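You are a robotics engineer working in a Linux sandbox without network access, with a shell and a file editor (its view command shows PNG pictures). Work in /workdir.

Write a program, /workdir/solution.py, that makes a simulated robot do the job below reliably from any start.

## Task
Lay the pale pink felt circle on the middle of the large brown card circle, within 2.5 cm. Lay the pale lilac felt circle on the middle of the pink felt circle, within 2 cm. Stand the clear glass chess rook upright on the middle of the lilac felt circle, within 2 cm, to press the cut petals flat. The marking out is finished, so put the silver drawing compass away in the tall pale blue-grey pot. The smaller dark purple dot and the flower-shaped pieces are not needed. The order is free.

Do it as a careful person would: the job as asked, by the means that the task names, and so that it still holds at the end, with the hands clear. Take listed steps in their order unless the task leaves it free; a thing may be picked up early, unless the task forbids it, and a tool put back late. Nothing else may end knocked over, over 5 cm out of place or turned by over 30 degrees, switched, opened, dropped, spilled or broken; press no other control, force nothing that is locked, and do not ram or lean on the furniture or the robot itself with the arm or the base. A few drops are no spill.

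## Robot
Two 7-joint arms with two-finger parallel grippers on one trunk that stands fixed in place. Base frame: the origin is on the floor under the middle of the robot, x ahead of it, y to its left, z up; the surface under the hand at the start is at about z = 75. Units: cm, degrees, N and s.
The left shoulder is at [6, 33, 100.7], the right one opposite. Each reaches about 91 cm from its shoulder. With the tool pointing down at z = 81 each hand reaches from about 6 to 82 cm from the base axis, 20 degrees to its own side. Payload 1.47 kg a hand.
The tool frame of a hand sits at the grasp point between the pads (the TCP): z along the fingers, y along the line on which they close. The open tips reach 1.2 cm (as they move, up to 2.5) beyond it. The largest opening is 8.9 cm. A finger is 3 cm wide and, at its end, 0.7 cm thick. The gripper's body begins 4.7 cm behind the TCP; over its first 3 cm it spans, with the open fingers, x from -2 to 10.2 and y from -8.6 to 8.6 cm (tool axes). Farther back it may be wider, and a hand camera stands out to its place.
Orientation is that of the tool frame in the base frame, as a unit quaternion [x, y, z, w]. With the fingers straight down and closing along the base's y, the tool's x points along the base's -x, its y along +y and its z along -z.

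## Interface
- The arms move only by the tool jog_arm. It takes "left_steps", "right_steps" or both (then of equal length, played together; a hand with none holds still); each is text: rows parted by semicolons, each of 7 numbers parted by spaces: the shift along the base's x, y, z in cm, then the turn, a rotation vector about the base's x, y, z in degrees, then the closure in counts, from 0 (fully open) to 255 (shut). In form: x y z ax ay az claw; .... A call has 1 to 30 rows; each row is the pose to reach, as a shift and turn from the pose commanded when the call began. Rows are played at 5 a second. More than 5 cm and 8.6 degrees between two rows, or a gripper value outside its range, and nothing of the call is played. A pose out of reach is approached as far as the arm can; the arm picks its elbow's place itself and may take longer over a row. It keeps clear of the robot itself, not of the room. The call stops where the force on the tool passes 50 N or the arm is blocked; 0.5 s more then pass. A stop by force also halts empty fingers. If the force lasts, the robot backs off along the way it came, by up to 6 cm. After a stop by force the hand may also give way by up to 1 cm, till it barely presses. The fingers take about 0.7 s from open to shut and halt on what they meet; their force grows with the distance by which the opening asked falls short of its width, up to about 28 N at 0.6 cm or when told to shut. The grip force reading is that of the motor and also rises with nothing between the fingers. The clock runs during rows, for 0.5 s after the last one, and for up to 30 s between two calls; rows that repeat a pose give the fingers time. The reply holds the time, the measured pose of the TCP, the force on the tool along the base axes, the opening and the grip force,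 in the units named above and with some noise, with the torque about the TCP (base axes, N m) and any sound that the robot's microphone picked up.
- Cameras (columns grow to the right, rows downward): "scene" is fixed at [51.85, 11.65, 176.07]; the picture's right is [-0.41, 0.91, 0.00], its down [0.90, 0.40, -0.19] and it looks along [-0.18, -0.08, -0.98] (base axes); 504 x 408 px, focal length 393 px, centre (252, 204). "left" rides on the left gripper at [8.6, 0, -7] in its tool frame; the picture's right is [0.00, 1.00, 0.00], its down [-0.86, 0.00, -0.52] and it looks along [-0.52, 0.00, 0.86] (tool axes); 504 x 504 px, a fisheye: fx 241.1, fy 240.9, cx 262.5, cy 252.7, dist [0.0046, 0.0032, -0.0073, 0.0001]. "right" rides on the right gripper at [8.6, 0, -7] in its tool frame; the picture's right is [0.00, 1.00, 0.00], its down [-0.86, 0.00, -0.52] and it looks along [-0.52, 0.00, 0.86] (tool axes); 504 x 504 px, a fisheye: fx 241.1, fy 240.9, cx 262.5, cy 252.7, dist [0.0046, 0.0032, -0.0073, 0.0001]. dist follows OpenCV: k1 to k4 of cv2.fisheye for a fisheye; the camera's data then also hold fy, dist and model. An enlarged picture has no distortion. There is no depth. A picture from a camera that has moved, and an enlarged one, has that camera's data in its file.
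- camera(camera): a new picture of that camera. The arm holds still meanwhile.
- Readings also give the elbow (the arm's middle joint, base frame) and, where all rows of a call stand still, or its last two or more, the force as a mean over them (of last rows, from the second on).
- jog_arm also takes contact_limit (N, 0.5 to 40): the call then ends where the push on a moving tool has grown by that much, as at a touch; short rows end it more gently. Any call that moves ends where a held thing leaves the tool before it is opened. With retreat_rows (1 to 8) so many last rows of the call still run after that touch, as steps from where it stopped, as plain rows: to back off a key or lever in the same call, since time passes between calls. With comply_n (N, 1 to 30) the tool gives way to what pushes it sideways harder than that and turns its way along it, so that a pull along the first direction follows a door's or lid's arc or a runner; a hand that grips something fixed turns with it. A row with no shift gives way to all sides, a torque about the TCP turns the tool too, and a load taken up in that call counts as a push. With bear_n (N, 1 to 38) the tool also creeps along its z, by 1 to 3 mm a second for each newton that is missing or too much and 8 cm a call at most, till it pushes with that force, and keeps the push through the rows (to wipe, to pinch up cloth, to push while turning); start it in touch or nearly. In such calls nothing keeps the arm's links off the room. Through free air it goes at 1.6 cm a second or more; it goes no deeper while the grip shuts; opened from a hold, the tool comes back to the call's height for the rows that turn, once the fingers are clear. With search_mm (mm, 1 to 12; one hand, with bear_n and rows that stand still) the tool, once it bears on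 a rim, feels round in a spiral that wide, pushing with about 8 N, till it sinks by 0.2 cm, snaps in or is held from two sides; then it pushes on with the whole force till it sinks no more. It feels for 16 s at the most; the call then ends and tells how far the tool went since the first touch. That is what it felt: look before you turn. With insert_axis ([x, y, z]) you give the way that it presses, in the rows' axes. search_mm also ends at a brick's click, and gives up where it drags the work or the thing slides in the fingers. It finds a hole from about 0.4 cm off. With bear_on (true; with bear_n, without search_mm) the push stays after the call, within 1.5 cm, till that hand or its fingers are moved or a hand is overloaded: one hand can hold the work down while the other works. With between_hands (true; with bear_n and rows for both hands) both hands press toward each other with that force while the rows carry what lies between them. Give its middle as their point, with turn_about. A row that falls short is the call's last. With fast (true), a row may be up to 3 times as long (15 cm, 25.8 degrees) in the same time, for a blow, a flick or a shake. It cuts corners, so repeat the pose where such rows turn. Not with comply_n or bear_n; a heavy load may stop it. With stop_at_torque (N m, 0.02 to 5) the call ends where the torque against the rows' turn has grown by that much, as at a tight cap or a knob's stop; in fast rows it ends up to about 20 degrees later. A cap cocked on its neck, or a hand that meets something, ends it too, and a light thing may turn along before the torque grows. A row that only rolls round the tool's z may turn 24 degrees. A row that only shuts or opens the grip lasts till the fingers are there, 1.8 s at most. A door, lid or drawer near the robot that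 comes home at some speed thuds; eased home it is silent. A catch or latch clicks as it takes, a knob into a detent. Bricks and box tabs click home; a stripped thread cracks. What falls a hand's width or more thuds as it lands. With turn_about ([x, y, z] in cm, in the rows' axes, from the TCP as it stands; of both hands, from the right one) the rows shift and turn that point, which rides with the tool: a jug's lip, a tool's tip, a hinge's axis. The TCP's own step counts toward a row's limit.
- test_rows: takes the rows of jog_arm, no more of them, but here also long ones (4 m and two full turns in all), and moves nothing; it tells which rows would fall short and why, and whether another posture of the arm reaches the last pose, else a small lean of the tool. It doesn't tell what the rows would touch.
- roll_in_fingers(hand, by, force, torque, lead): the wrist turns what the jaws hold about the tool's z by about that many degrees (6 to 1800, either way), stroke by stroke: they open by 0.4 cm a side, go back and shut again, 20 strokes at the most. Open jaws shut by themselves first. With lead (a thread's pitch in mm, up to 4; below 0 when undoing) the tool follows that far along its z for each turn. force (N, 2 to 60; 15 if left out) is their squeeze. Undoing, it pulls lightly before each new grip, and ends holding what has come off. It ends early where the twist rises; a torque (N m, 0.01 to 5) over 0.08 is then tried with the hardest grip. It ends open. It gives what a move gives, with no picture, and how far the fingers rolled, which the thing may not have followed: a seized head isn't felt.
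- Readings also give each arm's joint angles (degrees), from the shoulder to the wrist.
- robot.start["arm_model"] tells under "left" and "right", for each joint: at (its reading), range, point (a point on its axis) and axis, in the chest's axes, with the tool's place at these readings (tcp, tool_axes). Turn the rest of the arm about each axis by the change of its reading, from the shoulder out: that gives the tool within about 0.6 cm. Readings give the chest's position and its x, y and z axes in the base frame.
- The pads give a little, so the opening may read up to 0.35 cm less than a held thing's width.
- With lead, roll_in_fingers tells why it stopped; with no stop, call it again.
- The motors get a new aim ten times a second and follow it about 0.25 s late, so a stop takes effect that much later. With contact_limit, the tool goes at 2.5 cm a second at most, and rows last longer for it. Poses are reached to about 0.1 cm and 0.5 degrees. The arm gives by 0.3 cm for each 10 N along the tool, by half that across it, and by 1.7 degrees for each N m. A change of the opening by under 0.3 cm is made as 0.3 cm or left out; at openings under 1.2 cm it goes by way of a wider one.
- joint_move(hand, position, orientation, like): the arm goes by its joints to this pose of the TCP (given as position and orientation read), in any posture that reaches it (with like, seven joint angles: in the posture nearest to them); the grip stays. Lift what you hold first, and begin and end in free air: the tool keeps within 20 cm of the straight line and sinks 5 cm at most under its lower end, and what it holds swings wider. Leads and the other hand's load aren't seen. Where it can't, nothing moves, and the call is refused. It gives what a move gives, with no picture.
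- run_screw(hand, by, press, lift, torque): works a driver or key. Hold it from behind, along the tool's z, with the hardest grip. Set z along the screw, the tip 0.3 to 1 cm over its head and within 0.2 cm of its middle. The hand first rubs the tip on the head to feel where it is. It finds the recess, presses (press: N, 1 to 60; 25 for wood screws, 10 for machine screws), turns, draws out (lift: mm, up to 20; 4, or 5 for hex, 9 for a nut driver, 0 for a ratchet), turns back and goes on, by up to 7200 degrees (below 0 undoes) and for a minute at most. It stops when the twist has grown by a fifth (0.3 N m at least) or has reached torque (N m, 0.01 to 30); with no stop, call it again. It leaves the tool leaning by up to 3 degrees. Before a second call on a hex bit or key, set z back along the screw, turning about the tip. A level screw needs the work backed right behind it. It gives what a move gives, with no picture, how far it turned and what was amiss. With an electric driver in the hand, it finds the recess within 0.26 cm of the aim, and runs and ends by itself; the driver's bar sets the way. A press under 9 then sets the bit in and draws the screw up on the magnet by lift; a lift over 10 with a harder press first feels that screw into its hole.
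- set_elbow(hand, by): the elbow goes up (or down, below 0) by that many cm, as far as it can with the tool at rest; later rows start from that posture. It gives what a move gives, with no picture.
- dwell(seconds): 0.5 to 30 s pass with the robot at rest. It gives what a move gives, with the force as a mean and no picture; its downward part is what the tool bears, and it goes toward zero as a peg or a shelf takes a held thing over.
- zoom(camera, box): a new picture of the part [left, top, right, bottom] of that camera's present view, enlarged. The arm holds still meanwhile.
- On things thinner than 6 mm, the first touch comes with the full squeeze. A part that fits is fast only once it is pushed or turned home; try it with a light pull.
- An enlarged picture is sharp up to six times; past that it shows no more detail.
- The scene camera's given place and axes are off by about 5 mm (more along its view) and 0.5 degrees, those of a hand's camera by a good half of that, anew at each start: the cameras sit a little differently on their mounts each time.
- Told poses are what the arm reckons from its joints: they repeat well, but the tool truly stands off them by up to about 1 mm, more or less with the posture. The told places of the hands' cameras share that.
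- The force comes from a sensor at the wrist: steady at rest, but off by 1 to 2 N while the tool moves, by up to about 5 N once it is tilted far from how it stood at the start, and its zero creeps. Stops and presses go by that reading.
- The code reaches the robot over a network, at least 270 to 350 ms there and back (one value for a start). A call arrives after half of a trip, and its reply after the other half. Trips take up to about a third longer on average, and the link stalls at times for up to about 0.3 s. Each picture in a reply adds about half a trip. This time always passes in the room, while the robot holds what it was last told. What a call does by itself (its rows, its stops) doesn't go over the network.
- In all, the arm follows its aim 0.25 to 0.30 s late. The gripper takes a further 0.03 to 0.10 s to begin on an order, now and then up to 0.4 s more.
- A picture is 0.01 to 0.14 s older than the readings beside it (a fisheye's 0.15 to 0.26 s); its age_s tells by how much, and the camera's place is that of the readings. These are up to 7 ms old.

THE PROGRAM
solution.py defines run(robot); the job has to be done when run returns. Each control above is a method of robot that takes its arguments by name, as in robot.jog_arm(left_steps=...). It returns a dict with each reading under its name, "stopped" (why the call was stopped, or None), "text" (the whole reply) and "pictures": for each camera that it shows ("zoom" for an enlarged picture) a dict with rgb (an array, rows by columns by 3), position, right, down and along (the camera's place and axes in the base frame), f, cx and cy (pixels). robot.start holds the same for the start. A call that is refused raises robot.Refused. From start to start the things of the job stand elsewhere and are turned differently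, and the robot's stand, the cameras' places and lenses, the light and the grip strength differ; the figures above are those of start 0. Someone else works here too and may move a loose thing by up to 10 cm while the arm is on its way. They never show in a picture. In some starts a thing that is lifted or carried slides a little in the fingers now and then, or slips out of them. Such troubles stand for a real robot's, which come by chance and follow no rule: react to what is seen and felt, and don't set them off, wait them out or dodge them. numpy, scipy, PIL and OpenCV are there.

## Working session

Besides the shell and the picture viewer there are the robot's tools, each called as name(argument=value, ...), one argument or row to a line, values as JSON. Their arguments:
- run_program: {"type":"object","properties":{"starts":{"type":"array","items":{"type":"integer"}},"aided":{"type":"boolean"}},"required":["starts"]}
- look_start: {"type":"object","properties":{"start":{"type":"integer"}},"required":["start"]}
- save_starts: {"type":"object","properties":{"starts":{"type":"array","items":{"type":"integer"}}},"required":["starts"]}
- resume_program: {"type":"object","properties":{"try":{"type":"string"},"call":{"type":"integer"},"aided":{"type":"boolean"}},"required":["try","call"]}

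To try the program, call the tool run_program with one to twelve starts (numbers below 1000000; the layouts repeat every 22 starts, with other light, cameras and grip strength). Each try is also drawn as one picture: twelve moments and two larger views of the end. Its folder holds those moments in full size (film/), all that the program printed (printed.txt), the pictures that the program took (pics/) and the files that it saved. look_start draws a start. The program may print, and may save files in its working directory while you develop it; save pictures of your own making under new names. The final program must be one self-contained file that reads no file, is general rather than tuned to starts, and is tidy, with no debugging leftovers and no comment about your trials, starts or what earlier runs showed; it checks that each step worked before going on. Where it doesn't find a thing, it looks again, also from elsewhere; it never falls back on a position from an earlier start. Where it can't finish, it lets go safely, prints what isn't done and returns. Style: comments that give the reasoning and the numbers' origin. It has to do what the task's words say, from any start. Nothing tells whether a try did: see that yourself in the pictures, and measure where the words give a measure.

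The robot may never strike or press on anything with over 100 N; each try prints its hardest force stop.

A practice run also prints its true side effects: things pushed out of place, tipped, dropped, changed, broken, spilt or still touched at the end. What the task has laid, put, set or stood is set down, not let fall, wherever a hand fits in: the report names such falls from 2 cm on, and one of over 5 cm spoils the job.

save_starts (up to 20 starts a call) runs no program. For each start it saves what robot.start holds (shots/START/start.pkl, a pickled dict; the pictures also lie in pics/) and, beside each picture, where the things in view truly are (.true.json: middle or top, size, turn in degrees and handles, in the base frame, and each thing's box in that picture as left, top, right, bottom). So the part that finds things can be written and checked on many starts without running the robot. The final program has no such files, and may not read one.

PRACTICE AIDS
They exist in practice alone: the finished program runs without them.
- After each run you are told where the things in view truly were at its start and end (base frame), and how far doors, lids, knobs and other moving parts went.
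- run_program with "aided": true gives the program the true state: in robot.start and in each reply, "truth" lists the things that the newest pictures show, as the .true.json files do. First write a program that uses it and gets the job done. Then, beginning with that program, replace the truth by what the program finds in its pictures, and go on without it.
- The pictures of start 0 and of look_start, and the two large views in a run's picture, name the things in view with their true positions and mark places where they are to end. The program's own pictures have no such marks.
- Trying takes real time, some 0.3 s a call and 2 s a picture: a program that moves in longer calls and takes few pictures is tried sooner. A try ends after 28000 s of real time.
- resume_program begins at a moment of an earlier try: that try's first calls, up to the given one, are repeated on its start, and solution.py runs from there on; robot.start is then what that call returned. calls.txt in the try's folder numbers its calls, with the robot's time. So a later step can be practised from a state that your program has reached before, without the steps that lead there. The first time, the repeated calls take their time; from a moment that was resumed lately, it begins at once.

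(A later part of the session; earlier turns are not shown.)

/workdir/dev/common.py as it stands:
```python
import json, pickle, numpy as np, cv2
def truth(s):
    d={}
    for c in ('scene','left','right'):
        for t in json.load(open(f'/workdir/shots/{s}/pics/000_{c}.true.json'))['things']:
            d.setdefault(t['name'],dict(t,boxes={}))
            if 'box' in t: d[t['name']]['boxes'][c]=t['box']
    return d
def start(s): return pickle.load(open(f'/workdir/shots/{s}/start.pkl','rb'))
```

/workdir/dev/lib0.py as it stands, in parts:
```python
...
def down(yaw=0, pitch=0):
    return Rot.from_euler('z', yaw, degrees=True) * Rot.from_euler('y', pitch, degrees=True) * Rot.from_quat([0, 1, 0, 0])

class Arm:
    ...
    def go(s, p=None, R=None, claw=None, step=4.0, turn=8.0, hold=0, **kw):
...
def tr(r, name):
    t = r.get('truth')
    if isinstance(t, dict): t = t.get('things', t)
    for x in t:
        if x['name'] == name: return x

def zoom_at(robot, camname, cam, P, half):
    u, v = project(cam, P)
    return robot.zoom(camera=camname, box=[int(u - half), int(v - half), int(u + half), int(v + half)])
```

run_program(
  starts=[0],
  aided=true,
)

```text
start 0: the program crashed; ended at 4 s after 5 calls; force stops 0; side effects: none; picture: runs/003_start0/film.png
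truly, at the start (base frame, cm): pink felt circle middle [35.0, -12.5, 75.1], its own corners [[32.9, -10.4, 75.1], [32.9, -14.6, 75.1], [37.1, -14.6, 75.1], [37.1, -10.4, 75.1]], 100% lying open; large card circle middle [54.0, -11.0, 75.0], its own corners [[48.3, -5.3, 75.0], [48.3, -16.7, 75.0], [59.7, -16.7, 75.0], [59.7, -5.3, 75.0]], 100% lying open; lilac felt circle middle [35.0, -19.5, 75.1], its own corners [[32.9, -17.4, 75.1], [32.9, -21.6, 75.1], [37.1, -21.6, 75.1], [37.1, -17.4, 75.1]], 100% lying open; glass chess rook middle [31.6, 9.1, 77.8], turned -78.0 degrees; drawing compass middle [29.3, -6.6, 75.4], turned 3.0 degrees; pencil pot middle [57.9, 21.5, 79.8], turned 170.0 degrees; small white felt dot middle [41.5, -13.5, 75.1], its own corners [[40.1, -12.1, 75.1], [40.1, -14.9, 75.1], [42.9, -14.9, 75.1], [42.9, -12.1, 75.1]], 100% lying open; light felt leaf middle [41.5, -22.0, 75.1], its own corners [[40.2, -19.5, 75.1], [40.8, -23.4, 75.1], [42.8, -24.5, 75.1], [42.2, -20.6, 75.1]], 100% lying open; dark felt leaf middle [46.2, -26.6, 75.1], its own corners [[43.5, -25.2, 75.1], [44.6, -27.3, 75.1], [48.5, -27.8, 75.1], [47.4, -25.7, 75.1]], 100% lying open; compass leg middle [30.6, -10.0, 75.3], turned to 48.1 degrees (shut 8.0, open 90.0); coral felt flower middle [33.8, -26.8, 75.1], its own corners [[32.1, -24.5, 75.1], [31.0, -27.7, 75.1], [36.6, -27.7, 75.1], [35.5, -24.5, 75.1]], 100% lying open; glue gun switch middle [35.0, -43.0, 87.6], slid to 0.0 (shut 0.0, open 1.2); glue gun trigger middle [35.0, -41.2, 82.1], slid to -0.0 (shut 0.0, open 1.2); small purple felt dot middle [27.0, -26.0, 75.1], its own corners [[25.6, -24.6, 75.1], [25.6, -27.4, 75.1], [28.4, -27.4, 75.1], [28.4, -24.6, 75.1]], 100% lying open; cordless glue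 gun middle [35.0, -40.9, 81.1], turned -90.0 degrees; pink felt flower middle [28.0, -32.0, 75.1], its own corners [[26.3, -29.7, 75.1], [25.2, -32.9, 75.1], [30.8, -32.9, 75.1], [29.7, -29.7, 75.1]], 100% lying open
truly, at the end (base frame, cm): pink felt circle middle [35.0, -12.5, 75.1], its own corners [[32.9, -10.4, 75.1], [32.9, -14.6, 75.1], [37.1, -14.6, 75.1], [37.1, -10.4, 75.1]], 100% lying open; large card circle middle [54.0, -11.0, 75.0], its own corners [[48.3, -5.3, 75.0], [48.3, -16.7, 75.0], [59.7, -16.7, 75.0], [59.7, -5.3, 75.0]], 100% lying open; lilac felt circle middle [35.0, -19.5, 75.1], its own corners [[32.9, -17.4, 75.1], [32.9, -21.6, 75.1], [37.1, -21.6, 75.1], [37.1, -17.4, 75.1]], 100% lying open; glass chess rook middle [31.6, 9.1, 77.8], turned -78.0 degrees; drawing compass middle [29.3, -6.6, 75.4], turned 3.0 degrees; pencil pot middle [57.9, 21.5, 79.8], turned 170.0 degrees; compass leg middle [30.6, -10.0, 75.3], turned to 48.1 degrees (shut 8.0, open 90.0); cutting mat middle [44.6, 25.6, 75.1], turned -90.0 degrees; medium card circle middle [50.5, 19.3, 75.3], its own corners [[48.3, 21.5, 75.3], [48.3, 17.2, 75.3], [52.7, 17.2, 75.3], [52.7, 21.5, 75.3]], 100% lying open; lilac felt sheet middle [36.4, 31.4, 75.4], its own corners [[26.8, 42.4, 75.3], [24.7, 20.8, 75.1], [45.6, 18.3, 75.4], [44.8, 44.8, 75.4]], 100% lying open; small card circle middle [54.6, 13.9, 75.3], its own corners [[53.2, 15.3, 75.3], [53.2, 12.5, 75.3], [55.9, 12.5, 75.3], [55.9, 15.3, 75.3]], 100% lying open; small white felt dot middle [41.5, -13.5, 75.1], its own corners [[40.1, -12.1, 75.1], [40.1, -14.9, 75.1], [42.9, -14.9, 75.1], [42.9, -12.1, 75.1]], 100% lying open; wooden stuffing stick middle [58.5, 10.3, 75.9], turned -108.0 degrees;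 short pencil middle [49.5, 29.5, 75.7], turned -78.0 degrees; light felt leaf middle [41.5, -22.0, 75.1], its own corners [[40.2, -19.5, 75.1], [40.8, -23.4, 75.1], [42.8, -24.5, 75.1], [42.2, -20.6, 75.1]], 100% lying open; dark felt leaf middle [46.2, -26.6, 75.1], its own corners [[43.5, -25.2, 75.1], [44.6, -27.3, 75.1], [48.5, -27.8, 75.1], [47.4, -25.7, 75.1]], 100% lying open
truly, parts that move: compass leg turns from 8 (shut) to 90 (open) degrees: 48.1 at the start, 48.1 to 48.1 on the way, 48.1 at the end; glue gun switch slides from 0 (shut) to 12 (open) mm: 0 at the start, 0 to 0 on the way, 0 at the end; glue gun trigger slides from 0 (shut) to 12 (open) mm: -0 at the start, -0 to -0 on the way, -0 at the end
corners': [[37.4, -14.3, 75.1], [36.8, -10.1, 75.1], [32.6, -10.7, 75.1], [33.2, -14.9, 75.1]], 'top_z': 75.1, 'own_corners': [[32.9, -10.4, 75.1], [32.9, -14.6, 75.1], [37.1, -14.6, 75.1], [37.1, -10.4, 75.1]], 'lies_open': 1.0}, {'name'
4.86 times; it has an f, cx and cy of its own
{'position': array([ 51.85,  11.65, 176.07]), 'right': array([-0.406 ,  0.9139,  0.    ]), 'down': array([ 0.8968,  0.3984, -0.1925]), 'along': array([-0.1759, -0.0782, -0.9813]), 'f': 1908.6, 'cx': 140.3, 'cy': 213.7, 'age_s': 0.02} (408, 504, 3) ['zoom']
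{'position': array([ 27.08,  16.14, 120.16]), 'right': array([-0.0021,  1.    ,  0.0013]), 'down': array([0.8555, 0.0011, 0.5179]), 'along': array([ 0.5179,  0.0021, -0.8555]), 'f': 1079.7, 'cx': 475.4, 'cy': 796.2, 'age_s': 0.26} (504, 504, 3)
left to [31.6  9.1 90. ] claw 0 {} -> [31.55, 9.06, 90.0] F [-0.4, 0.1, -0.1] open 8.89 0.1 stop None
t: 4.0
left_position: [31.55, 9.06, 90.0]
left_orientation: [0.0, 1.0, 0.002, -0.001]
left_wrist_force: [-0.4, 0.1, -0.1]
left_moment: [-0.02, -0.06, 0.01]
left_opening: 8.89
left_finger_force: 0.1
left_joint angles: [70.3, -20.0, -26.5, 146.7, -11.2, 52.1, -127.8]
left_elbow: [6.3, 39.11, 129.79]
right_position: [43.82, -14.83, 106.41]
right_orientation: [0.0, 1.0, 0.0, -0.001]
right_wrist_force: [0.0, -0.1, 0.0]
right_moment: [0.01, 0.0, 0.0]
right_opening: 8.89
right_finger_force: 0.1
right_joint angles: [72.2, -15.8, -40.5, 113.1, -10.3, 79.3, -145.3]
right_elbow: [8.01, -38.02, 130.0]
left joints allow a turn about the tool's z of: [90.0, -320.0]
chest position: [0.0, -0.0, 100.68]
chest axes: [[1.0, 0.0, 0.0], [0.0, 1.0, 0.0], [0.0, 0.0, 1.0]]
[] ['stopped', 'text', 't', 'left_position', 'left_orientation', 'left_wrist_force', 'left_moment', 'left_opening', 'left_finger_force', 'left_joint angles', 'left_elbow', 'right_position', 'right_orientation', 'right_wrist_force', 'right_moment', 'right_opening', 'right_finger_force', 'right_joint angles', 'right_elbow', "left joints allow a turn about the tool's z of", 'chest position', 'chest axes', 'truth', 'pictures']
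Traceback (most recent call last):
  File "solution.py", line 68, in run
    z = zoom_at(robot, 'left', r['pictures']['left'], rook, 60)
                               ~~~~~~~~~~~~~^^^^^^^^
KeyError: 'left'
```

```bash
cd /workdir; cat dev/lib0.py > solution.py; cat >> solution.py <<'E'

def run(robot):
    W = {}
    L, R = Arm(robot, 'left', W), Arm(robot, 'right', W)
    S = robot.start
    rook = np.array(tr(S, 'glass chess rook')['centre']); comp = np.array(tr(S, 'drawing compass')['centre'])
    z = zoom_at(robot, 'scene', S['pictures']['scene'], rook, 34)
    z = zoom_at(robot, 'left', S['pictures']['left'], rook, 42)
    z = zoom_at(robot, 'right', S['pictures']['right'], rook, 42)
    r = L.go([rook[0], rook[1], 90], down()); r = robot.camera(camera='left')
    z = zoom_at(robot, 'left', r['pictures']['left'], rook, 60)
    r = L.go([rook[0] + 12, rook[1] + 10, 88], down()); r = robot.camera(camera='left')
    z = zoom_at(robot, 'left', r['pictures']['left'], rook, 60)
    r = L.go([35, 25, 105], down())
    r = R.go([comp[0] + 5, comp[1], 85], down()); r = robot.camera(camera='right')
    z = zoom_at(robot, 'right', r['pictures']['right'], comp, 100)
    for c in (0, 60, 120, 180, 220, 255):
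        r = R.go(claw=c, hold=3)
    robot.camera(camera='right')
E
```

```text
(no output)
```

run_program(
  starts=[0],
  aided=true,
)

```text
start 0: the program ran to its end; ended at 24 s after 20 calls; force stops 0; side effects: none; picture: runs/004_start0/film.png
truly, at the start (base frame, cm): pink felt circle middle [35.0, -12.5, 75.1], its own corners [[32.9, -10.4, 75.1], [32.9, -14.6, 75.1], [37.1, -14.6, 75.1], [37.1, -10.4, 75.1]], 100% lying open; large card circle middle [54.0, -11.0, 75.0], its own corners [[48.3, -5.3, 75.0], [48.3, -16.7, 75.0], [59.7, -16.7, 75.0], [59.7, -5.3, 75.0]], 100% lying open; lilac felt circle middle [35.0, -19.5, 75.1], its own corners [[32.9, -17.4, 75.1], [32.9, -21.6, 75.1], [37.1, -21.6, 75.1], [37.1, -17.4, 75.1]], 100% lying open; glass chess rook middle [31.6, 9.1, 77.8], turned -78.0 degrees; drawing compass middle [29.3, -6.6, 75.4], turned 3.0 degrees; pencil pot middle [57.9, 21.5, 79.8], turned 170.0 degrees; small white felt dot middle [41.5, -13.5, 75.1], its own corners [[40.1, -12.1, 75.1], [40.1, -14.9, 75.1], [42.9, -14.9, 75.1], [42.9, -12.1, 75.1]], 100% lying open; light felt leaf middle [41.5, -22.0, 75.1], its own corners [[40.2, -19.5, 75.1], [40.8, -23.4, 75.1], [42.8, -24.5, 75.1], [42.2, -20.6, 75.1]], 100% lying open; dark felt leaf middle [46.2, -26.6, 75.1], its own corners [[43.5, -25.2, 75.1], [44.6, -27.3, 75.1], [48.5, -27.8, 75.1], [47.4, -25.7, 75.1]], 100% lying open; compass leg middle [30.6, -10.0, 75.3], turned to 48.1 degrees (shut 8.0, open 90.0); coral felt flower middle [33.8, -26.8, 75.1], its own corners [[32.1, -24.5, 75.1], [31.0, -27.7, 75.1], [36.6, -27.7, 75.1], [35.5, -24.5, 75.1]], 100% lying open; glue gun switch middle [35.0, -43.0, 87.6], slid to 0.0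 (shut 0.0, open 1.2); glue gun trigger middle [35.0, -41.2, 82.1], slid to -0.0 (shut 0.0, open 1.2); small purple felt dot middle [27.0, -26.0, 75.1], its own corners [[25.6, -24.6, 75.1], [25.6, -27.4, 75.1], [28.4, -27.4, 75.1], [28.4, -24.6, 75.1]], 100% lying open; cordless glue gun middle [35.0, -40.9, 81.1], turned -90.0 degrees; pink felt flower middle [28.0, -32.0, 75.1], its own corners [[26.3, -29.7, 75.1], [25.2, -32.9, 75.1], [30.8, -32.9, 75.1], [29.7, -29.7, 75.1]], 100% lying open
truly, at the end (base frame, cm): pink felt circle middle [35.0, -12.5, 75.1], its own corners [[32.9, -10.4, 75.1], [32.9, -14.6, 75.1], [37.1, -14.6, 75.1], [37.1, -10.4, 75.1]], 100% lying open; large card circle middle [54.0, -11.0, 75.0], its own corners [[48.3, -5.3, 75.0], [48.3, -16.7, 75.0], [59.7, -16.7, 75.0], [59.7, -5.3, 75.0]], 100% lying open; lilac felt circle middle [35.0, -19.5, 75.1], its own corners [[32.9, -17.4, 75.1], [32.9, -21.6, 75.1], [37.1, -21.6, 75.1], [37.1, -17.4, 75.1]], 100% lying open; glass chess rook middle [31.6, 9.1, 77.8], turned -78.0 degrees; drawing compass middle [29.3, -6.6, 75.4], turned 3.0 degrees; pencil pot middle [57.9, 21.5, 79.8], turned 170.0 degrees; compass leg middle [30.6, -10.0, 75.3], turned to 48.1 degrees (shut 8.0, open 90.0); small white felt dot middle [41.5, -13.5, 75.1], its own corners [[40.1, -12.1, 75.1], [40.1, -14.9, 75.1], [42.9, -14.9, 75.1], [42.9, -12.1, 75.1]], 100% lying open; light felt leaf middle [41.5, -22.0, 75.1], its own corners [[40.2, -19.5, 75.1], [40.8, -23.4, 75.1], [42.8, -24.5, 75.1], [42.2, -20.6, 75.1]], 100% lying open; coral felt flower middle [33.8, -26.8, 75.1], its own corners [[32.1, -24.5, 75.1], [31.0, -27.7, 75.1], [36.6, -27.7, 75.1], [35.5, -24.5, 75.1]], 100% lying open;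 small purple felt dot middle [27.0, -26.0, 75.1], its own corners [[25.6, -24.6, 75.1], [25.6, -27.4, 75.1], [28.4, -27.4, 75.1], [28.4, -24.6, 75.1]], 100% lying open; dark felt leaf middle [46.2, -26.6, 75.1], its own corners [[43.5, -25.2, 75.1], [44.6, -27.3, 75.1], [48.5, -27.8, 75.1], [47.4, -25.7, 75.1]], 100% lying open; pink felt flower middle [28.0, -32.0, 75.1], its own corners [[26.3, -29.7, 75.1], [25.2, -32.9, 75.1], [30.8, -32.9, 75.1], [29.7, -29.7, 75.1]], 100% lying open; lilac felt sheet middle [36.4, 31.4, 75.4], its own corners [[26.8, 42.4, 75.3], [24.7, 20.8, 75.1], [45.6, 18.3, 75.4], [44.8, 44.8, 75.4]], 100% lying open; small card circle middle [54.6, 13.9, 75.3], its own corners [[53.2, 15.3, 75.3], [53.2, 12.5, 75.3], [55.9, 12.5, 75.3], [55.9, 15.3, 75.3]], 100% lying open; wooden stuffing stick middle [58.5, 10.3, 75.9], turned -108.0 degrees
truly, parts that move: compass leg turns from 8 (shut) to 90 (open) degrees: 48.1 at the start, 48.1 to 48.1 on the way, 48.1 at the end; glue gun switch slides from 0 (shut) to 12 (open) mm: 0 at the start, 0 to 0 on the way, 0 at the end; glue gun trigger slides from 0 (shut) to 12 (open) mm: -0 at the start, -0 to -0 on the way, -0 at the end
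left to [31.6  9.1 90. ] claw 0 {} -> [31.53, 9.11, 89.97] F [-0.1, 0.0, -0.1] open 8.89 0.1 stop None
left to [43.6 19.1 88. ] claw 0 {} -> [43.64, 19.1, 87.98] F [-0.1, -0.3, 0.3] open 8.89 0.0 stop None
left to [ 35.  25. 105.] claw 0 {} -> [34.94, 25.0, 105.01] F [-0.1, 0.0, 0.3] open 8.89 0.1 stop None
right to [34.3 -6.6 85. ] claw 0 {} -> [34.23, -6.58, 84.92] F [-0.4, -0.3, -0.2] open 8.89 0.1 stop None
right to [34.3 -6.6 85. ] claw 0 {} -> [34.26, -6.59, 84.96] F [0.1, -0.2, 0.1] open 8.89 0.0 stop None
right to [34.3 -6.6 85. ] claw 60 {} -> [34.26, -6.59, 84.96] F [0.0, -0.1, 0.1] open 6.79 0.0 stop None
right to [34.3 -6.6 85. ] claw 120 {} -> [34.26, -6.59, 84.96] F [0.0, -0.1, 0.2] open 4.69 0.1 stop None
right to [34.3 -6.6 85. ] claw 180 {} -> [34.26, -6.59, 84.96] F [0.1, -0.3, 0.2] open 2.59 0.0 stop None
right to [34.3 -6.6 85. ] claw 220 {} -> [34.26, -6.59, 84.96] F [0.1, -0.3, 0.0] open 1.19 0.1 stop None
right to [34.3 -6.6 85. ] claw 255 {} -> [34.26, -6.59, 84.96] F [0.0, -0.2, 0.1] open 0.0 21.9 stop None
```

```bash
cd /workdir; ls runs/004_start0 runs/004_start0/pics; cat runs/004_start0/calls.txt | cut -c1-150 | head -8; cat > dev/mont.py <<'E'
import sys, cv2, numpy as np
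def mont(files, out, cols=3, size=504):
    ims=[]
    for f in files:
        im=cv2.imread(f) if isinstance(f,str) else f
        h,w=im.shape[:2]; k=size/max(h,w)
        im=cv2.resize(im,None,fx=k,fy=k,interpolation=cv2.INTER_AREA if k<1 else cv2.INTER_CUBIC)
        t=np.zeros((size,size,3),np.uint8); t[:im.shape[0],:im.shape[1]]=im[:size,:size]
        if isinstance(f,str): cv2.putText(t,f.split('/')[-1][:-4],(4,14),0,0.45,(0,255,0),1)
        ims.append(t)
    while len(ims)%cols: ims.append(np.zeros((size,size,3),np.uint8))
    cv2.imwrite(out,np.vstack([np.hstack(ims[i:i+cols]) for i in range(0,len(ims),cols)]))
if __name__=='__main__':
    mont(sys.argv[3:],'/workdir/view/m.png',int(sys.argv[1]),int(sys.argv[2]))
E
python3 dev/mont.py 3 504 $(ls runs/004_start0/pics/*.png | grep -v 000_ | grep -E "zoom")
```

```text
runs/004_start0:
calls.txt
film
film.png
pics
printed.txt
solution.py

runs/004_start0/pics:
000_left.json
000_left.png
000_right.json
000_right.png
000_scene.json
000_scene.png
001_zoom.json
001_zoom.png
002_zoom.json
002_zoom.png
003_zoom.json
003_zoom.png
005_left.json
005_left.png
006_zoom.json
006_zoom.png
009_left.json
009_left.png
010_zoom.json
010_zoom.png
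013_right.json
013_right.png
015_zoom.json
015_zoom.png
024_right.json
024_right.png
1 0.2 s zoom
2 0.7 s zoom
3 1.1 s zoom
4 3.5 s jog_arm
5 3.8 s camera
6 4.2 s zoom
7 6.1 s jog_arm
8 6.3 s camera
```

View /workdir/view/m.png

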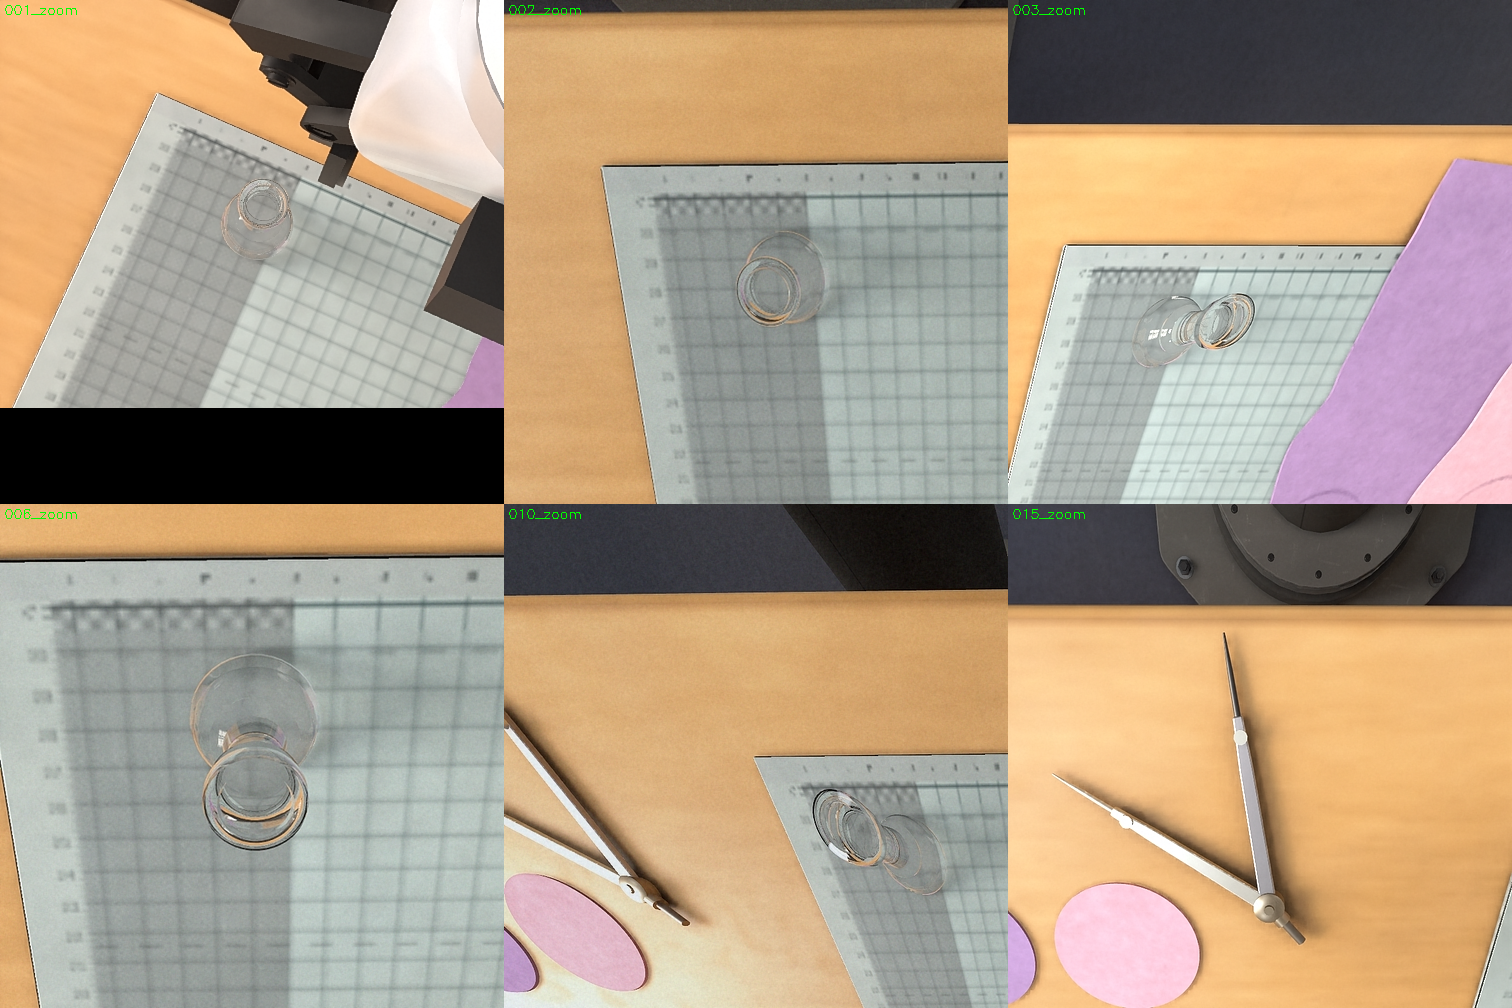

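```bash
cd /workdir; cat dev/lib0.py > solution.py; cat >> solution.py <<'E'

def claw_for(w): return int(round((8.89 - w) / 8.89 * 254))
def run(robot):
    W = {}
    L, R = Arm(robot, 'left', W), Arm(robot, 'right', W)
    S = robot.start
    pink = np.array(tr(S, 'pink felt circle')['centre']); card = np.array(tr(S, 'large card circle')['centre'])
    L.go([35, 30, 110])
    R.go([45, -2, 80], down(90))
    for c in (0, 40, 80, 120, 160, 200, 245):
        R.go([45, -2, 78.3], claw=c, hold=3)
        r = R.go([45, -2, 75], step=0.15, contact_limit=3)
        r = robot.dwell(seconds=0.5)
        print('TOUCH', c, r['right_opening'], r['right_position'], r['right_wrist_force'])
        R.go([45, -2, 78.3])
    R.go([pink[0], pink[1], 82], down(90), claw=claw_for(4.0))
    R.go([pink[0], pink[1], 78.0])
    r = R.go([pink[0], pink[1], 76], step=0.15, contact_limit=2)
    robot.camera(camera='right')
    r = R.go(hold=4, bear_n=5)
    print(r['text'])
    r = robot.jog_arm(right_steps='; '.join('0 0 0 0 0 0 %d' % c for c in (160, 180, 200, 220, 240, 255, 255, 255)), bear_n=5)
    print(r['text'])
    R.claw = 255; R.p = np.array(r['right_position'])
    robot.camera(camera='right')
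    r = R.go(R.p + [0, 0, 4], step=1)
    robot.camera(camera='right')
    c = robot.camera(camera='left'); zoom_at(robot, 'left', c['pictures']['left'], R.p - [0, 0, 2], 30)
    print(tr(c, 'pink felt circle'))
    R.go([card[0], card[1], R.p[2]])
    R.go([card[0], card[1], 78.2])
    r = R.go([card[0], card[1], 76], step=0.15, contact_limit=2)
    R.go(R.p + [0, 0, 0.2])
    robot.camera(camera='right')
    R.go(claw=claw_for(5), hold=3)
    robot.camera(camera='right')
    R.go(R.p + [0, 0, 6])
    c = robot.camera(camera='right')
    print(tr(c, 'pink felt circle'))
E
```

```text
(no output)
```

run_program(
  starts=[0],
  aided=true,
)

```text
start 0: the program ran to its end; ended at 113 s after 65 calls; force stops 0; side effects: none; picture: runs/005_start0/film.png
truly, at the start (base frame, cm): pink felt circle middle [35.0, -12.5, 75.1], its own corners [[32.9, -10.4, 75.1], [32.9, -14.6, 75.1], [37.1, -14.6, 75.1], [37.1, -10.4, 75.1]], 100% lying open; large card circle middle [54.0, -11.0, 75.0], its own corners [[48.3, -5.3, 75.0], [48.3, -16.7, 75.0], [59.7, -16.7, 75.0], [59.7, -5.3, 75.0]], 100% lying open; lilac felt circle middle [35.0, -19.5, 75.1], its own corners [[32.9, -17.4, 75.1], [32.9, -21.6, 75.1], [37.1, -21.6, 75.1], [37.1, -17.4, 75.1]], 100% lying open; glass chess rook middle [31.6, 9.1, 77.8], turned -78.0 degrees; drawing compass middle [29.3, -6.6, 75.4], turned 3.0 degrees; pencil pot middle [57.9, 21.5, 79.8], turned 170.0 degrees; small white felt dot middle [41.5, -13.5, 75.1], its own corners [[40.1, -12.1, 75.1], [40.1, -14.9, 75.1], [42.9, -14.9, 75.1], [42.9, -12.1, 75.1]], 100% lying open; light felt leaf middle [41.5, -22.0, 75.1], its own corners [[40.2, -19.5, 75.1], [40.8, -23.4, 75.1], [42.8, -24.5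, 75.1], [42.2, -20.6, 75.1]], 100% lying open; dark felt leaf middle [46.2, -26.6, 75.1], its own corners [[43.5, -25.2, 75.1], [44.6, -27.3, 75.1], [48.5, -27.8, 75.1], [47.4, -25.7, 75.1]], 100% lying open; compass leg middle [30.6, -10.0, 75.3], turned to 48.1 degrees (shut 8.0, open 90.0); coral felt flower middle [33.8, -26.8, 75.1], its own corners [[32.1, -24.5, 75.1], [31.0, -27.7, 75.1], [36.6, -27.7, 75.1], [35.5, -24.5, 75.1]], 100% lying open; glue gun switch middle [35.0, -43.0, 87.6], slid to 0.0 (shut 0.0, open 1.2); glue gun trigger middle [35.0, -41.2, 82.1], slid to -0.0 (shut 0.0, open 1.2); small purple felt dot middle [27.0, -26.0, 75.1], its own corners [[25.6, -24.6, 75.1], [25.6, -27.4, 75.1], [28.4, -27.4, 75.1], [28.4, -24.6, 75.1]], 100% lying open; cordless glue gun middle [35.0, -40.9, 81.1], turned -90.0 degrees; pink felt flower middle [28.0, -32.0, 75.1], its own corners [[26.3, -29.7, 75.1], [25.2, -32.9, 75.1], [30.8, -32.9, 75.1], [29.7, -29.7, 75.1]], 100% lying open
truly, at the end (base frame, cm): pink felt circle middle [35.0, -12.5, 75.1], its own corners [[32.9, -10.4, 75.1], [32.9, -14.6, 75.1], [37.1, -14.6, 75.1], [37.1, -10.4, 75.1]], 100% lying open; large card circle middle [54.0, -11.0, 75.0], its own corners [[48.3, -5.3, 75.0], [48.3, -16.7, 75.0], [59.7, -16.7, 75.0], [59.7, -5.3, 75.0]], 100% lying open; lilac felt circle middle [35.0, -19.5, 75.1], its own corners [[32.9, -17.4, 75.1], [32.9, -21.6, 75.1], [37.1, -21.6, 75.1], [37.1, -17.4, 75.1]], 100% lying open; glass chess rook middle [31.6, 9.1, 77.8], turned -78.0 degrees; drawing compass middle [29.3, -6.6, 75.4], turned 3.0 degrees; pencil pot middle [57.9, 21.5, 79.8], turned 170.0 degrees; small white felt dot middle [41.5, -13.5, 75.1], its own corners [[40.1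, -12.1, 75.1], [40.1, -14.9, 75.1], [42.9, -14.9, 75.1], [42.9, -12.1, 75.1]], 100% lying open; light felt leaf middle [41.5, -22.0, 75.1], its own corners [[40.2, -19.5, 75.1], [40.8, -23.4, 75.1], [42.8, -24.5, 75.1], [42.2, -20.6, 75.1]], 100% lying open; dark felt leaf middle [46.2, -26.6, 75.1], its own corners [[43.5, -25.2, 75.1], [44.6, -27.3, 75.1], [48.5, -27.8, 75.1], [47.4, -25.7, 75.1]], 100% lying open; compass leg middle [30.6, -10.0, 75.3], turned to 48.1 degrees (shut 8.0, open 90.0); coral felt flower middle [33.8, -26.8, 75.1], its own corners [[32.1, -24.5, 75.1], [31.0, -27.7, 75.1], [36.6, -27.7, 75.1], [35.5, -24.5, 75.1]], 100% lying open; button middle [69.3, -6.3, 75.9], turned -30.0 degrees; button middle [70.5, -8.4, 75.9], turned -90.0 degrees; button dish middle [70.5, -7.0, 76.2], turned -90.0 degrees; wooden stuffing stick middle [58.5, 10.3, 75.9], turned -108.0 degrees; button middle [71.7, -6.3, 75.9], turned -60.0 degrees
truly, parts that move: compass leg turns from 8 (shut) to 90 (open) degrees: 48.1 at the start, 48.1 to 48.1 on the way, 48.1 at the end; glue gun switch slides from 0 (shut) to 12 (open) mm: 0 at the start, 0 to 0 on the way, 0 at the end; glue gun trigger slides from 0 (shut) to 12 (open) mm: -0 at the start, -0 to -0 on the way, -0 at the end
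'contact_limit': 2} -> [42.02, -9.19, 80.86] F [-0.1, -0.3, -0.1] open 0.0 20.6 stop None
right to [ 50.58 -10.36  77.35] claw 255 {'contact_limit': 2} -> [42.5, -9.45, 80.8] F [0.0, -0.2, 0.0] open 0.0 20.0 stop stopped in row 6 (right hand): the arm was blocked (forearm on something outside); the commanded pose is now the measured one
right to [45.38 -9.84 79.6 ] claw 255 {'contact_limit': 2} -> [43.46, -9.98, 80.9] F [0.2, -0.4, -0.1] open 0.0 20.4 stop stopped in row 8 (right hand): the arm was blocked (forearm on something outside); the commanded pose is now the measured one
right to [ 45.86 -10.1   79.65] claw 255 {'contact_limit': 2} -> [43.86, -10.23, 80.9] F [0.3, -0.2, -0.1] open 0.0 20.0 stop stopped in row 4 (right hand): the arm was blocked (forearm on something outside); the commanded pose is now the measured one
right to [ 46.06 -10.23  79.65] claw 255 {'contact_limit': 2} -> [44.28, -10.14, 80.36] F [-0.1, -0.2, -0.1] open 0.0 20.6 stop None
right to [ 48.25 -10.22  78.4 ] claw 255 {'contact_limit': 2} -> [44.75, -10.35, 80.05] F [0.5, -0.1, -0.1] open 0.0 20.5 stop None
right to [ 51.12 -10.61  77.2 ] claw 255 {'contact_limit': 2} -> [45.02, -10.59, 79.92] F [0.1, -0.4, -0.1] open 0.0 21.0 stop stopped in row 4 (right hand): the arm was blocked (forearm on something outside); the commanded pose is now the measured one
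right to [ 47.26 -10.69  78.94] claw 255 {'contact_limit': 2} -> [45.55, -10.96, 79.72] F [0.0, -0.3, -0.3] open 0.0 20.6 stop None
right to [ 49.51 -10.8   77.96] claw 255 {'contact_limit': 2} -> [46.23, -11.13, 79.34] F [0.1, -0.3, -0.3] open 0.0 21.1 stop None
right to [ 51.76 -10.9   76.98] claw 255 {'contact_limit': 2} -> [46.76, -11.14, 78.94] F [-0.1, -0.4, -0.1] open 0.0 21.1 stop None
right to [ 54. -11.  76.] claw 255 {'contact_limit': 2} -> [47.22, -11.1, 78.73] F [0.1, -0.1, 0.0] open 0.0 20.4 stop None
right to [ 54.  -11.   76.2] claw 255 {} -> [47.24, -11.09, 78.93] F [0.0, -0.1, -0.2] open 0.0 20.5 stop None
right to [ 54.  -11.   76.2] claw 111 {} -> [47.24, -11.09, 78.92] F [0.1, 0.0, -0.2] open 5.04 0.0 stop None
right to [ 54.  -11.   82.2] claw 111 {} -> [47.17, -10.95, 85.01] F [-0.2, 0.3, 0.2] open 5.04 0.0 stop None
{'name': 'pink felt circle', 'centre': [35.0, -12.5, 75.1], 'corners': [[37.4, -10.7, 75.1], [33.2, -10.1, 75.1], [32.6, -14.3, 75.1], [36.8, -14.9, 75.1]], 'top_z': 75.1, 'own_corners': [[32.9, -10.4, 75.1], [32.9, -14.6, 75.1], [37.1, -14.6, 75.1], [37.1, -10.4, 75.1]], 'lies_open': 1.0}
```

```bash
cd /workdir; cut -c1-230 runs/005_start0/printed.txt | head -24
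```

```text
left to [ 35.  30. 110.] claw 0 {} -> [34.99, 30.03, 110.01] F [-0.3, -0.1, 0.4] open 8.89 0.1 stop None
right to [45. -2. 80.] claw 0 {} -> [44.93, -3.36, 82.88] F [-0.1, -0.2, -0.3] open 8.89 0.1 stop None
right to [45.  -2.  78.3] claw 0 {} -> [45.29, -3.55, 83.75] F [-0.2, -0.2, -0.3] open 8.89 0.2 stop stopped in row 2 (right hand): the arm was blocked (forearm on something outside); the commanded pose is now the measured one
right to [45.14 -2.78 79.38] claw 0 {'contact_limit': 3} -> [45.63, -3.0, 80.77] F [0.0, -0.1, 0.2] open 8.89 0.0 stop stopped in row 28 (right hand): the arm was blocked (forearm on something outside); the commanded pose is now t
right to [45.32 -2.5  77.88] claw 0 {'contact_limit': 3} -> [45.43, -2.45, 78.02] F [-0.2, 0.1, -0.1] open 8.89 0.0 stop None
right to [45. -2. 75.] claw 0 {'contact_limit': 3} -> [45.71, -2.3, 77.4] F [-0.2, 0.2, -0.1] open 8.89 0.2 stop stopped in row 11 (right hand): the arm was blocked (forearm on something outside); the commanded pose is now the mea
TOUCH 0 8.89 [45.71, -2.29, 77.41] [-0.2, 0.1, -0.1]
right to [45.  -2.  78.3] claw 0 {} -> [45.0, -2.06, 78.25] F [0.1, 0.2, 0.0] open 8.89 0.1 stop None
right to [45.  -2.  78.3] claw 40 {} -> [45.02, -2.07, 78.24] F [0.1, 0.0, 0.0] open 7.49 0.1 stop None
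right to [45. -2. 75.] claw 40 {'contact_limit': 3} -> [45.02, -2.04, 76.99] F [-0.1, -0.2, 0.4] open 7.49 0.0 stop stopped in row 11 (right hand): the force on the tool changed by as much as was asked; the commanded pose now lies
TOUCH 40 7.49 [45.02, -2.04, 76.99] [0.0, 0.0, 0.2]
right to [45.  -2.  78.3] claw 40 {} -> [44.96, -1.96, 78.25] F [0.0, -0.3, 0.1] open 7.49 0.1 stop None
right to [45.  -2.  78.3] claw 80 {} -> [44.96, -1.95, 78.31] F [0.0, -0.4, 0.2] open 6.09 0.1 stop None
right to [45. -2. 75.] claw 80 {'contact_limit': 3} -> [44.99, -1.99, 77.29] F [0.3, -0.3, 0.9] open 6.09 0.0 stop stopped in row 9 (right hand): the force on the tool changed by as much as was asked; the commanded pose now lies o
TOUCH 80 6.09 [44.99, -1.99, 77.29] [0.2, -0.3, 0.7]
right to [45.  -2.  78.3] claw 80 {} -> [45.01, -1.99, 78.31] F [0.6, 0.0, 0.2] open 6.09 0.0 stop None
right to [45.  -2.  78.3] claw 120 {} -> [45.01, -1.98, 78.29] F [0.5, 0.0, 0.1] open 4.69 0.0 stop None
right to [45. -2. 75.] claw 120 {'contact_limit': 3} -> [44.99, -1.99, 77.48] F [0.1, -0.5, 0.7] open 4.69 0.4 stop stopped in row 7 (right hand): the force on the tool changed by as much as was asked; the commanded pose now lies 
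TOUCH 120 4.69 [44.99, -1.98, 77.49] [0.1, -0.5, 0.5]
right to [45.  -2.  78.3] claw 120 {} -> [44.95, -1.99, 78.29] F [0.2, 0.0, 0.0] open 4.69 0.0 stop None
right to [45.  -2.  78.3] claw 160 {} -> [44.97, -1.99, 78.28] F [0.2, -0.1, -0.2] open 3.29 0.1 stop None
right to [45. -2. 75.] claw 160 {'contact_limit': 3} -> [45.04, -2.02, 77.6] F [-0.2, -0.6, 0.4] open 3.29 0.1 stop stopped in row 7 (right hand): the force on the tool changed by as much as was asked; the commanded pose now lies 
TOUCH 160 3.29 [45.04, -2.01, 77.61] [0.0, -0.4, 0.2]
right to [45.  -2.  78.3] claw 160 {} -> [44.99, -1.98, 78.33] F [0.4, -0.5, 0.1] open 3.29 0.1 stop None
```

View /workdir/runs/005_start0/film.png

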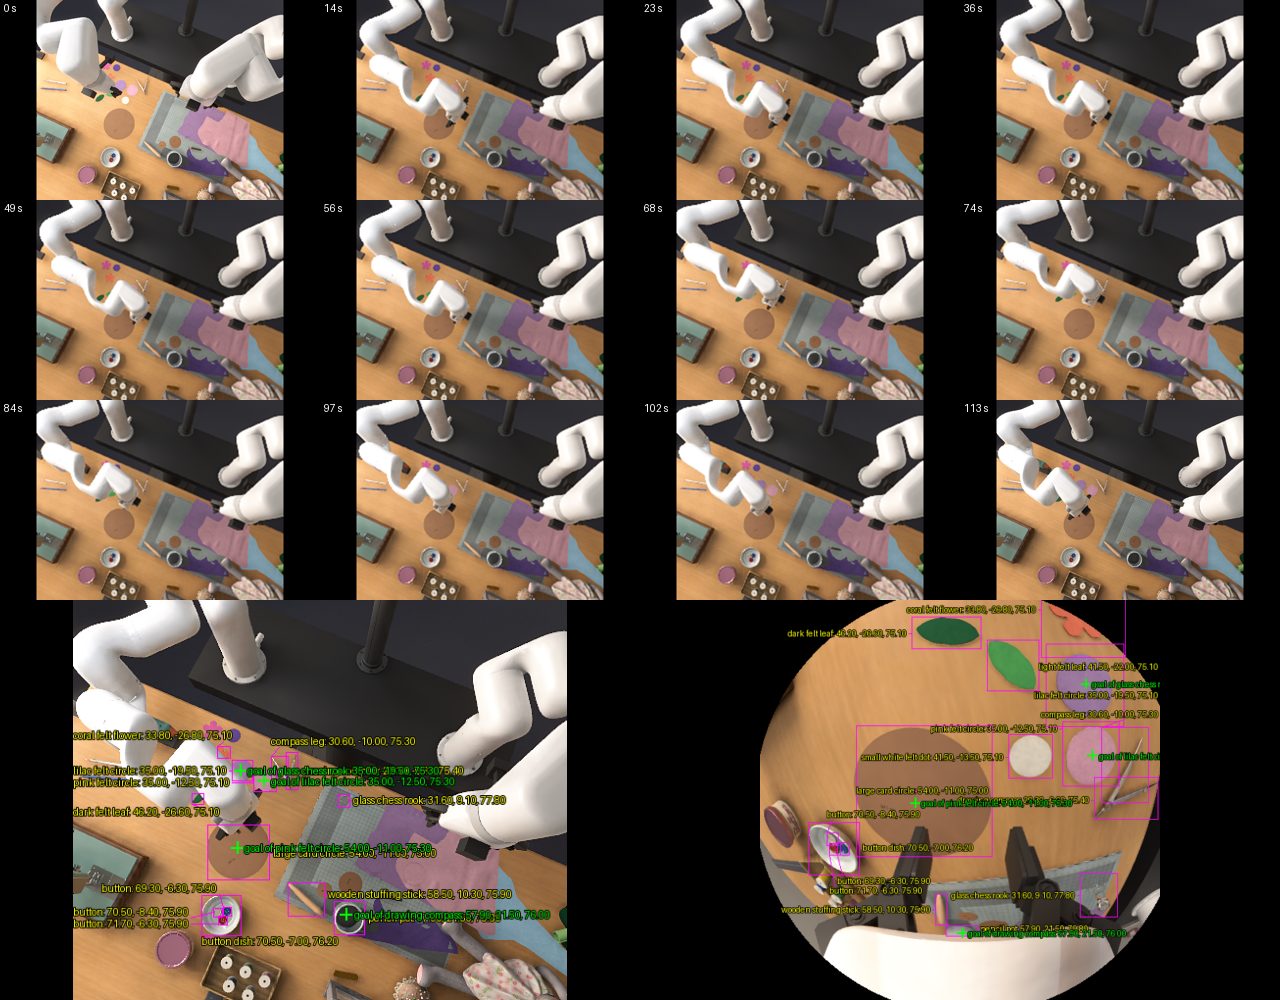

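```bash
cd /workdir; ls runs/005_start0/film runs/005_start0/pics; grep -E "TOUCH|right_elbow|right_joint|right_position" runs/005_start0/printed.txt | cut -c1-200;  sed -n 30,42p runs/005_start0/printed.txt | cut -c1-200; python3 dev/mont.py 3 504 runs/005_start0/film/*0[1].png runs/005_start0/film/*08.png  runs/005_start0/pics/*_left.png runs/005_start0/pics/*zoom.png
```

```text
runs/005_start0/film:
00_0s.png
01_14s.png
02_23s.png
03_36s.png
04_49s.png
05_56s.png
06_68s.png
07_74s.png
08_84s.png
09_97s.png
10_102s.png
11_113s.png

runs/005_start0/pics:
000_left.json
000_left.png
000_right.json
000_right.png
000_scene.json
000_scene.png
046_right.json
046_right.png
049_right.json
049_right.png
052_right.json
052_right.png
053_left.json
053_left.png
054_zoom.json
054_zoom.png
077_right.json
077_right.png
080_right.json
080_right.png
082_right.json
082_right.png
TOUCH 0 8.89 [45.71, -2.29, 77.41] [-0.2, 0.1, -0.1]
TOUCH 40 7.49 [45.02, -2.04, 76.99] [0.0, 0.0, 0.2]
TOUCH 80 6.09 [44.99, -1.99, 77.29] [0.2, -0.3, 0.7]
TOUCH 120 4.69 [44.99, -1.98, 77.49] [0.1, -0.5, 0.5]
TOUCH 160 3.29 [45.04, -2.01, 77.61] [0.0, -0.4, 0.2]
TOUCH 200 1.89 [45.01, -2.0, 77.61] [0.1, -0.4, 0.3]
TOUCH 245 0.38 [44.96, -2.0, 77.53] [0.1, 0.0, 0.4]
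right_position: [39.06, -8.16, 77.46]
right_joint angles: [135.3, -88.6, -88.1, 134.2, -88.8, 90.6, -175.5]
right_elbow: [30.52, -49.91, 101.59]
right_position: [39.15, -8.21, 77.43]
right_joint angles: [135.3, -88.3, -88.2, 134.2, -88.8, 90.4, -175.5]
right_elbow: [30.5, -49.89, 101.69]
right to [45. -2. 75.] claw 245 {'contact_limit': 3} -> [44.96, -2.0, 77.53] F [0.1, -0.2, 0.6] open 0.38 0.1 stop stopped in row 7 (right hand): the force on the tool changed by as much as was asked;
TOUCH 245 0.38 [44.96, -2.0, 77.53] [0.1, 0.0, 0.4]
right to [45.  -2.  78.3] claw 245 {} -> [44.98, -2.0, 78.3] F [0.2, -0.1, -0.1] open 0.38 0.0 stop None
right to [ 35.  -12.5  82. ] claw 140 {} -> [39.12, -8.2, 80.34] F [0.1, 0.1, 0.3] open 3.99 0.0 stop None
right to [ 35.  -12.5  78. ] claw 140 {} -> [38.99, -8.19, 77.38] F [-4.3, -7.4, 23.0] open 4.2 5.4 stop None
right to [ 35.  -12.5  76. ] claw 140 {'contact_limit': 2} -> [39.07, -8.14, 77.45] F [-0.5, -0.8, 4.5] open 3.92 1.1 stop stopped in row 2 (right hand): the force on the tool changed by as much as wa
right to [39.07 -8.14 77.45] claw 140 {'bear_n': 5} -> [39.06, -8.16, 77.46] F [-1.5, -1.3, 5.6] open 3.95 1.3 stop None
t: 70.6
left_position: [35.0, 29.98, 110.02]
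left_orientation: [0.0, 1.0, 0.0, 0.0]
left_wrist_force: [-0.2, 0.1, -0.2]
left_mean force: [-0.07, 0.13, -0.13]
left_moment: [-0.02, -0.02, 0.0][ WARN:0@0.020] global loadsave.cpp:275 findDecoder imread_('runs/005_start0/film/*0[1].png'): can't open/read file: check file path/integrity
Traceback (most recent call last):
  File "/workdir/dev/mont.py", line 14, in <module>
    mont(sys.argv[3:],'/workdir/view/m.png',int(sys.argv[1]),int(sys.argv[2]))
    ~~~~^^^^^^^^^^^^^^^^^^^^^^^^^^^^^^^^^^^^^^^^^^^^^^^^^^^^^^^^^^^^^^^^^^^^^^
  File "/workdir/dev/mont.py", line 6, in mont
    h,w=im.shape[:2]; k=size/max(h,w)
        ^^^^^^^^
AttributeError: 'NoneType' object has no attribute 'shape'
```

```bash
cd /workdir; cd dev; python3 -c "
from common import *
from mont import mont
mont(['../runs/005_start0/pics/053_left.png','../runs/005_start0/pics/046_right.png','../runs/005_start0/film/07_74s.png']+[start(s)['pictures'][c]['rgb'][:,:,::-1].copy() for s,c in ((21,'scene'),(21,'right'),(7,'scene'))],'../view/m.png')
"
```

```text
(no output)
```

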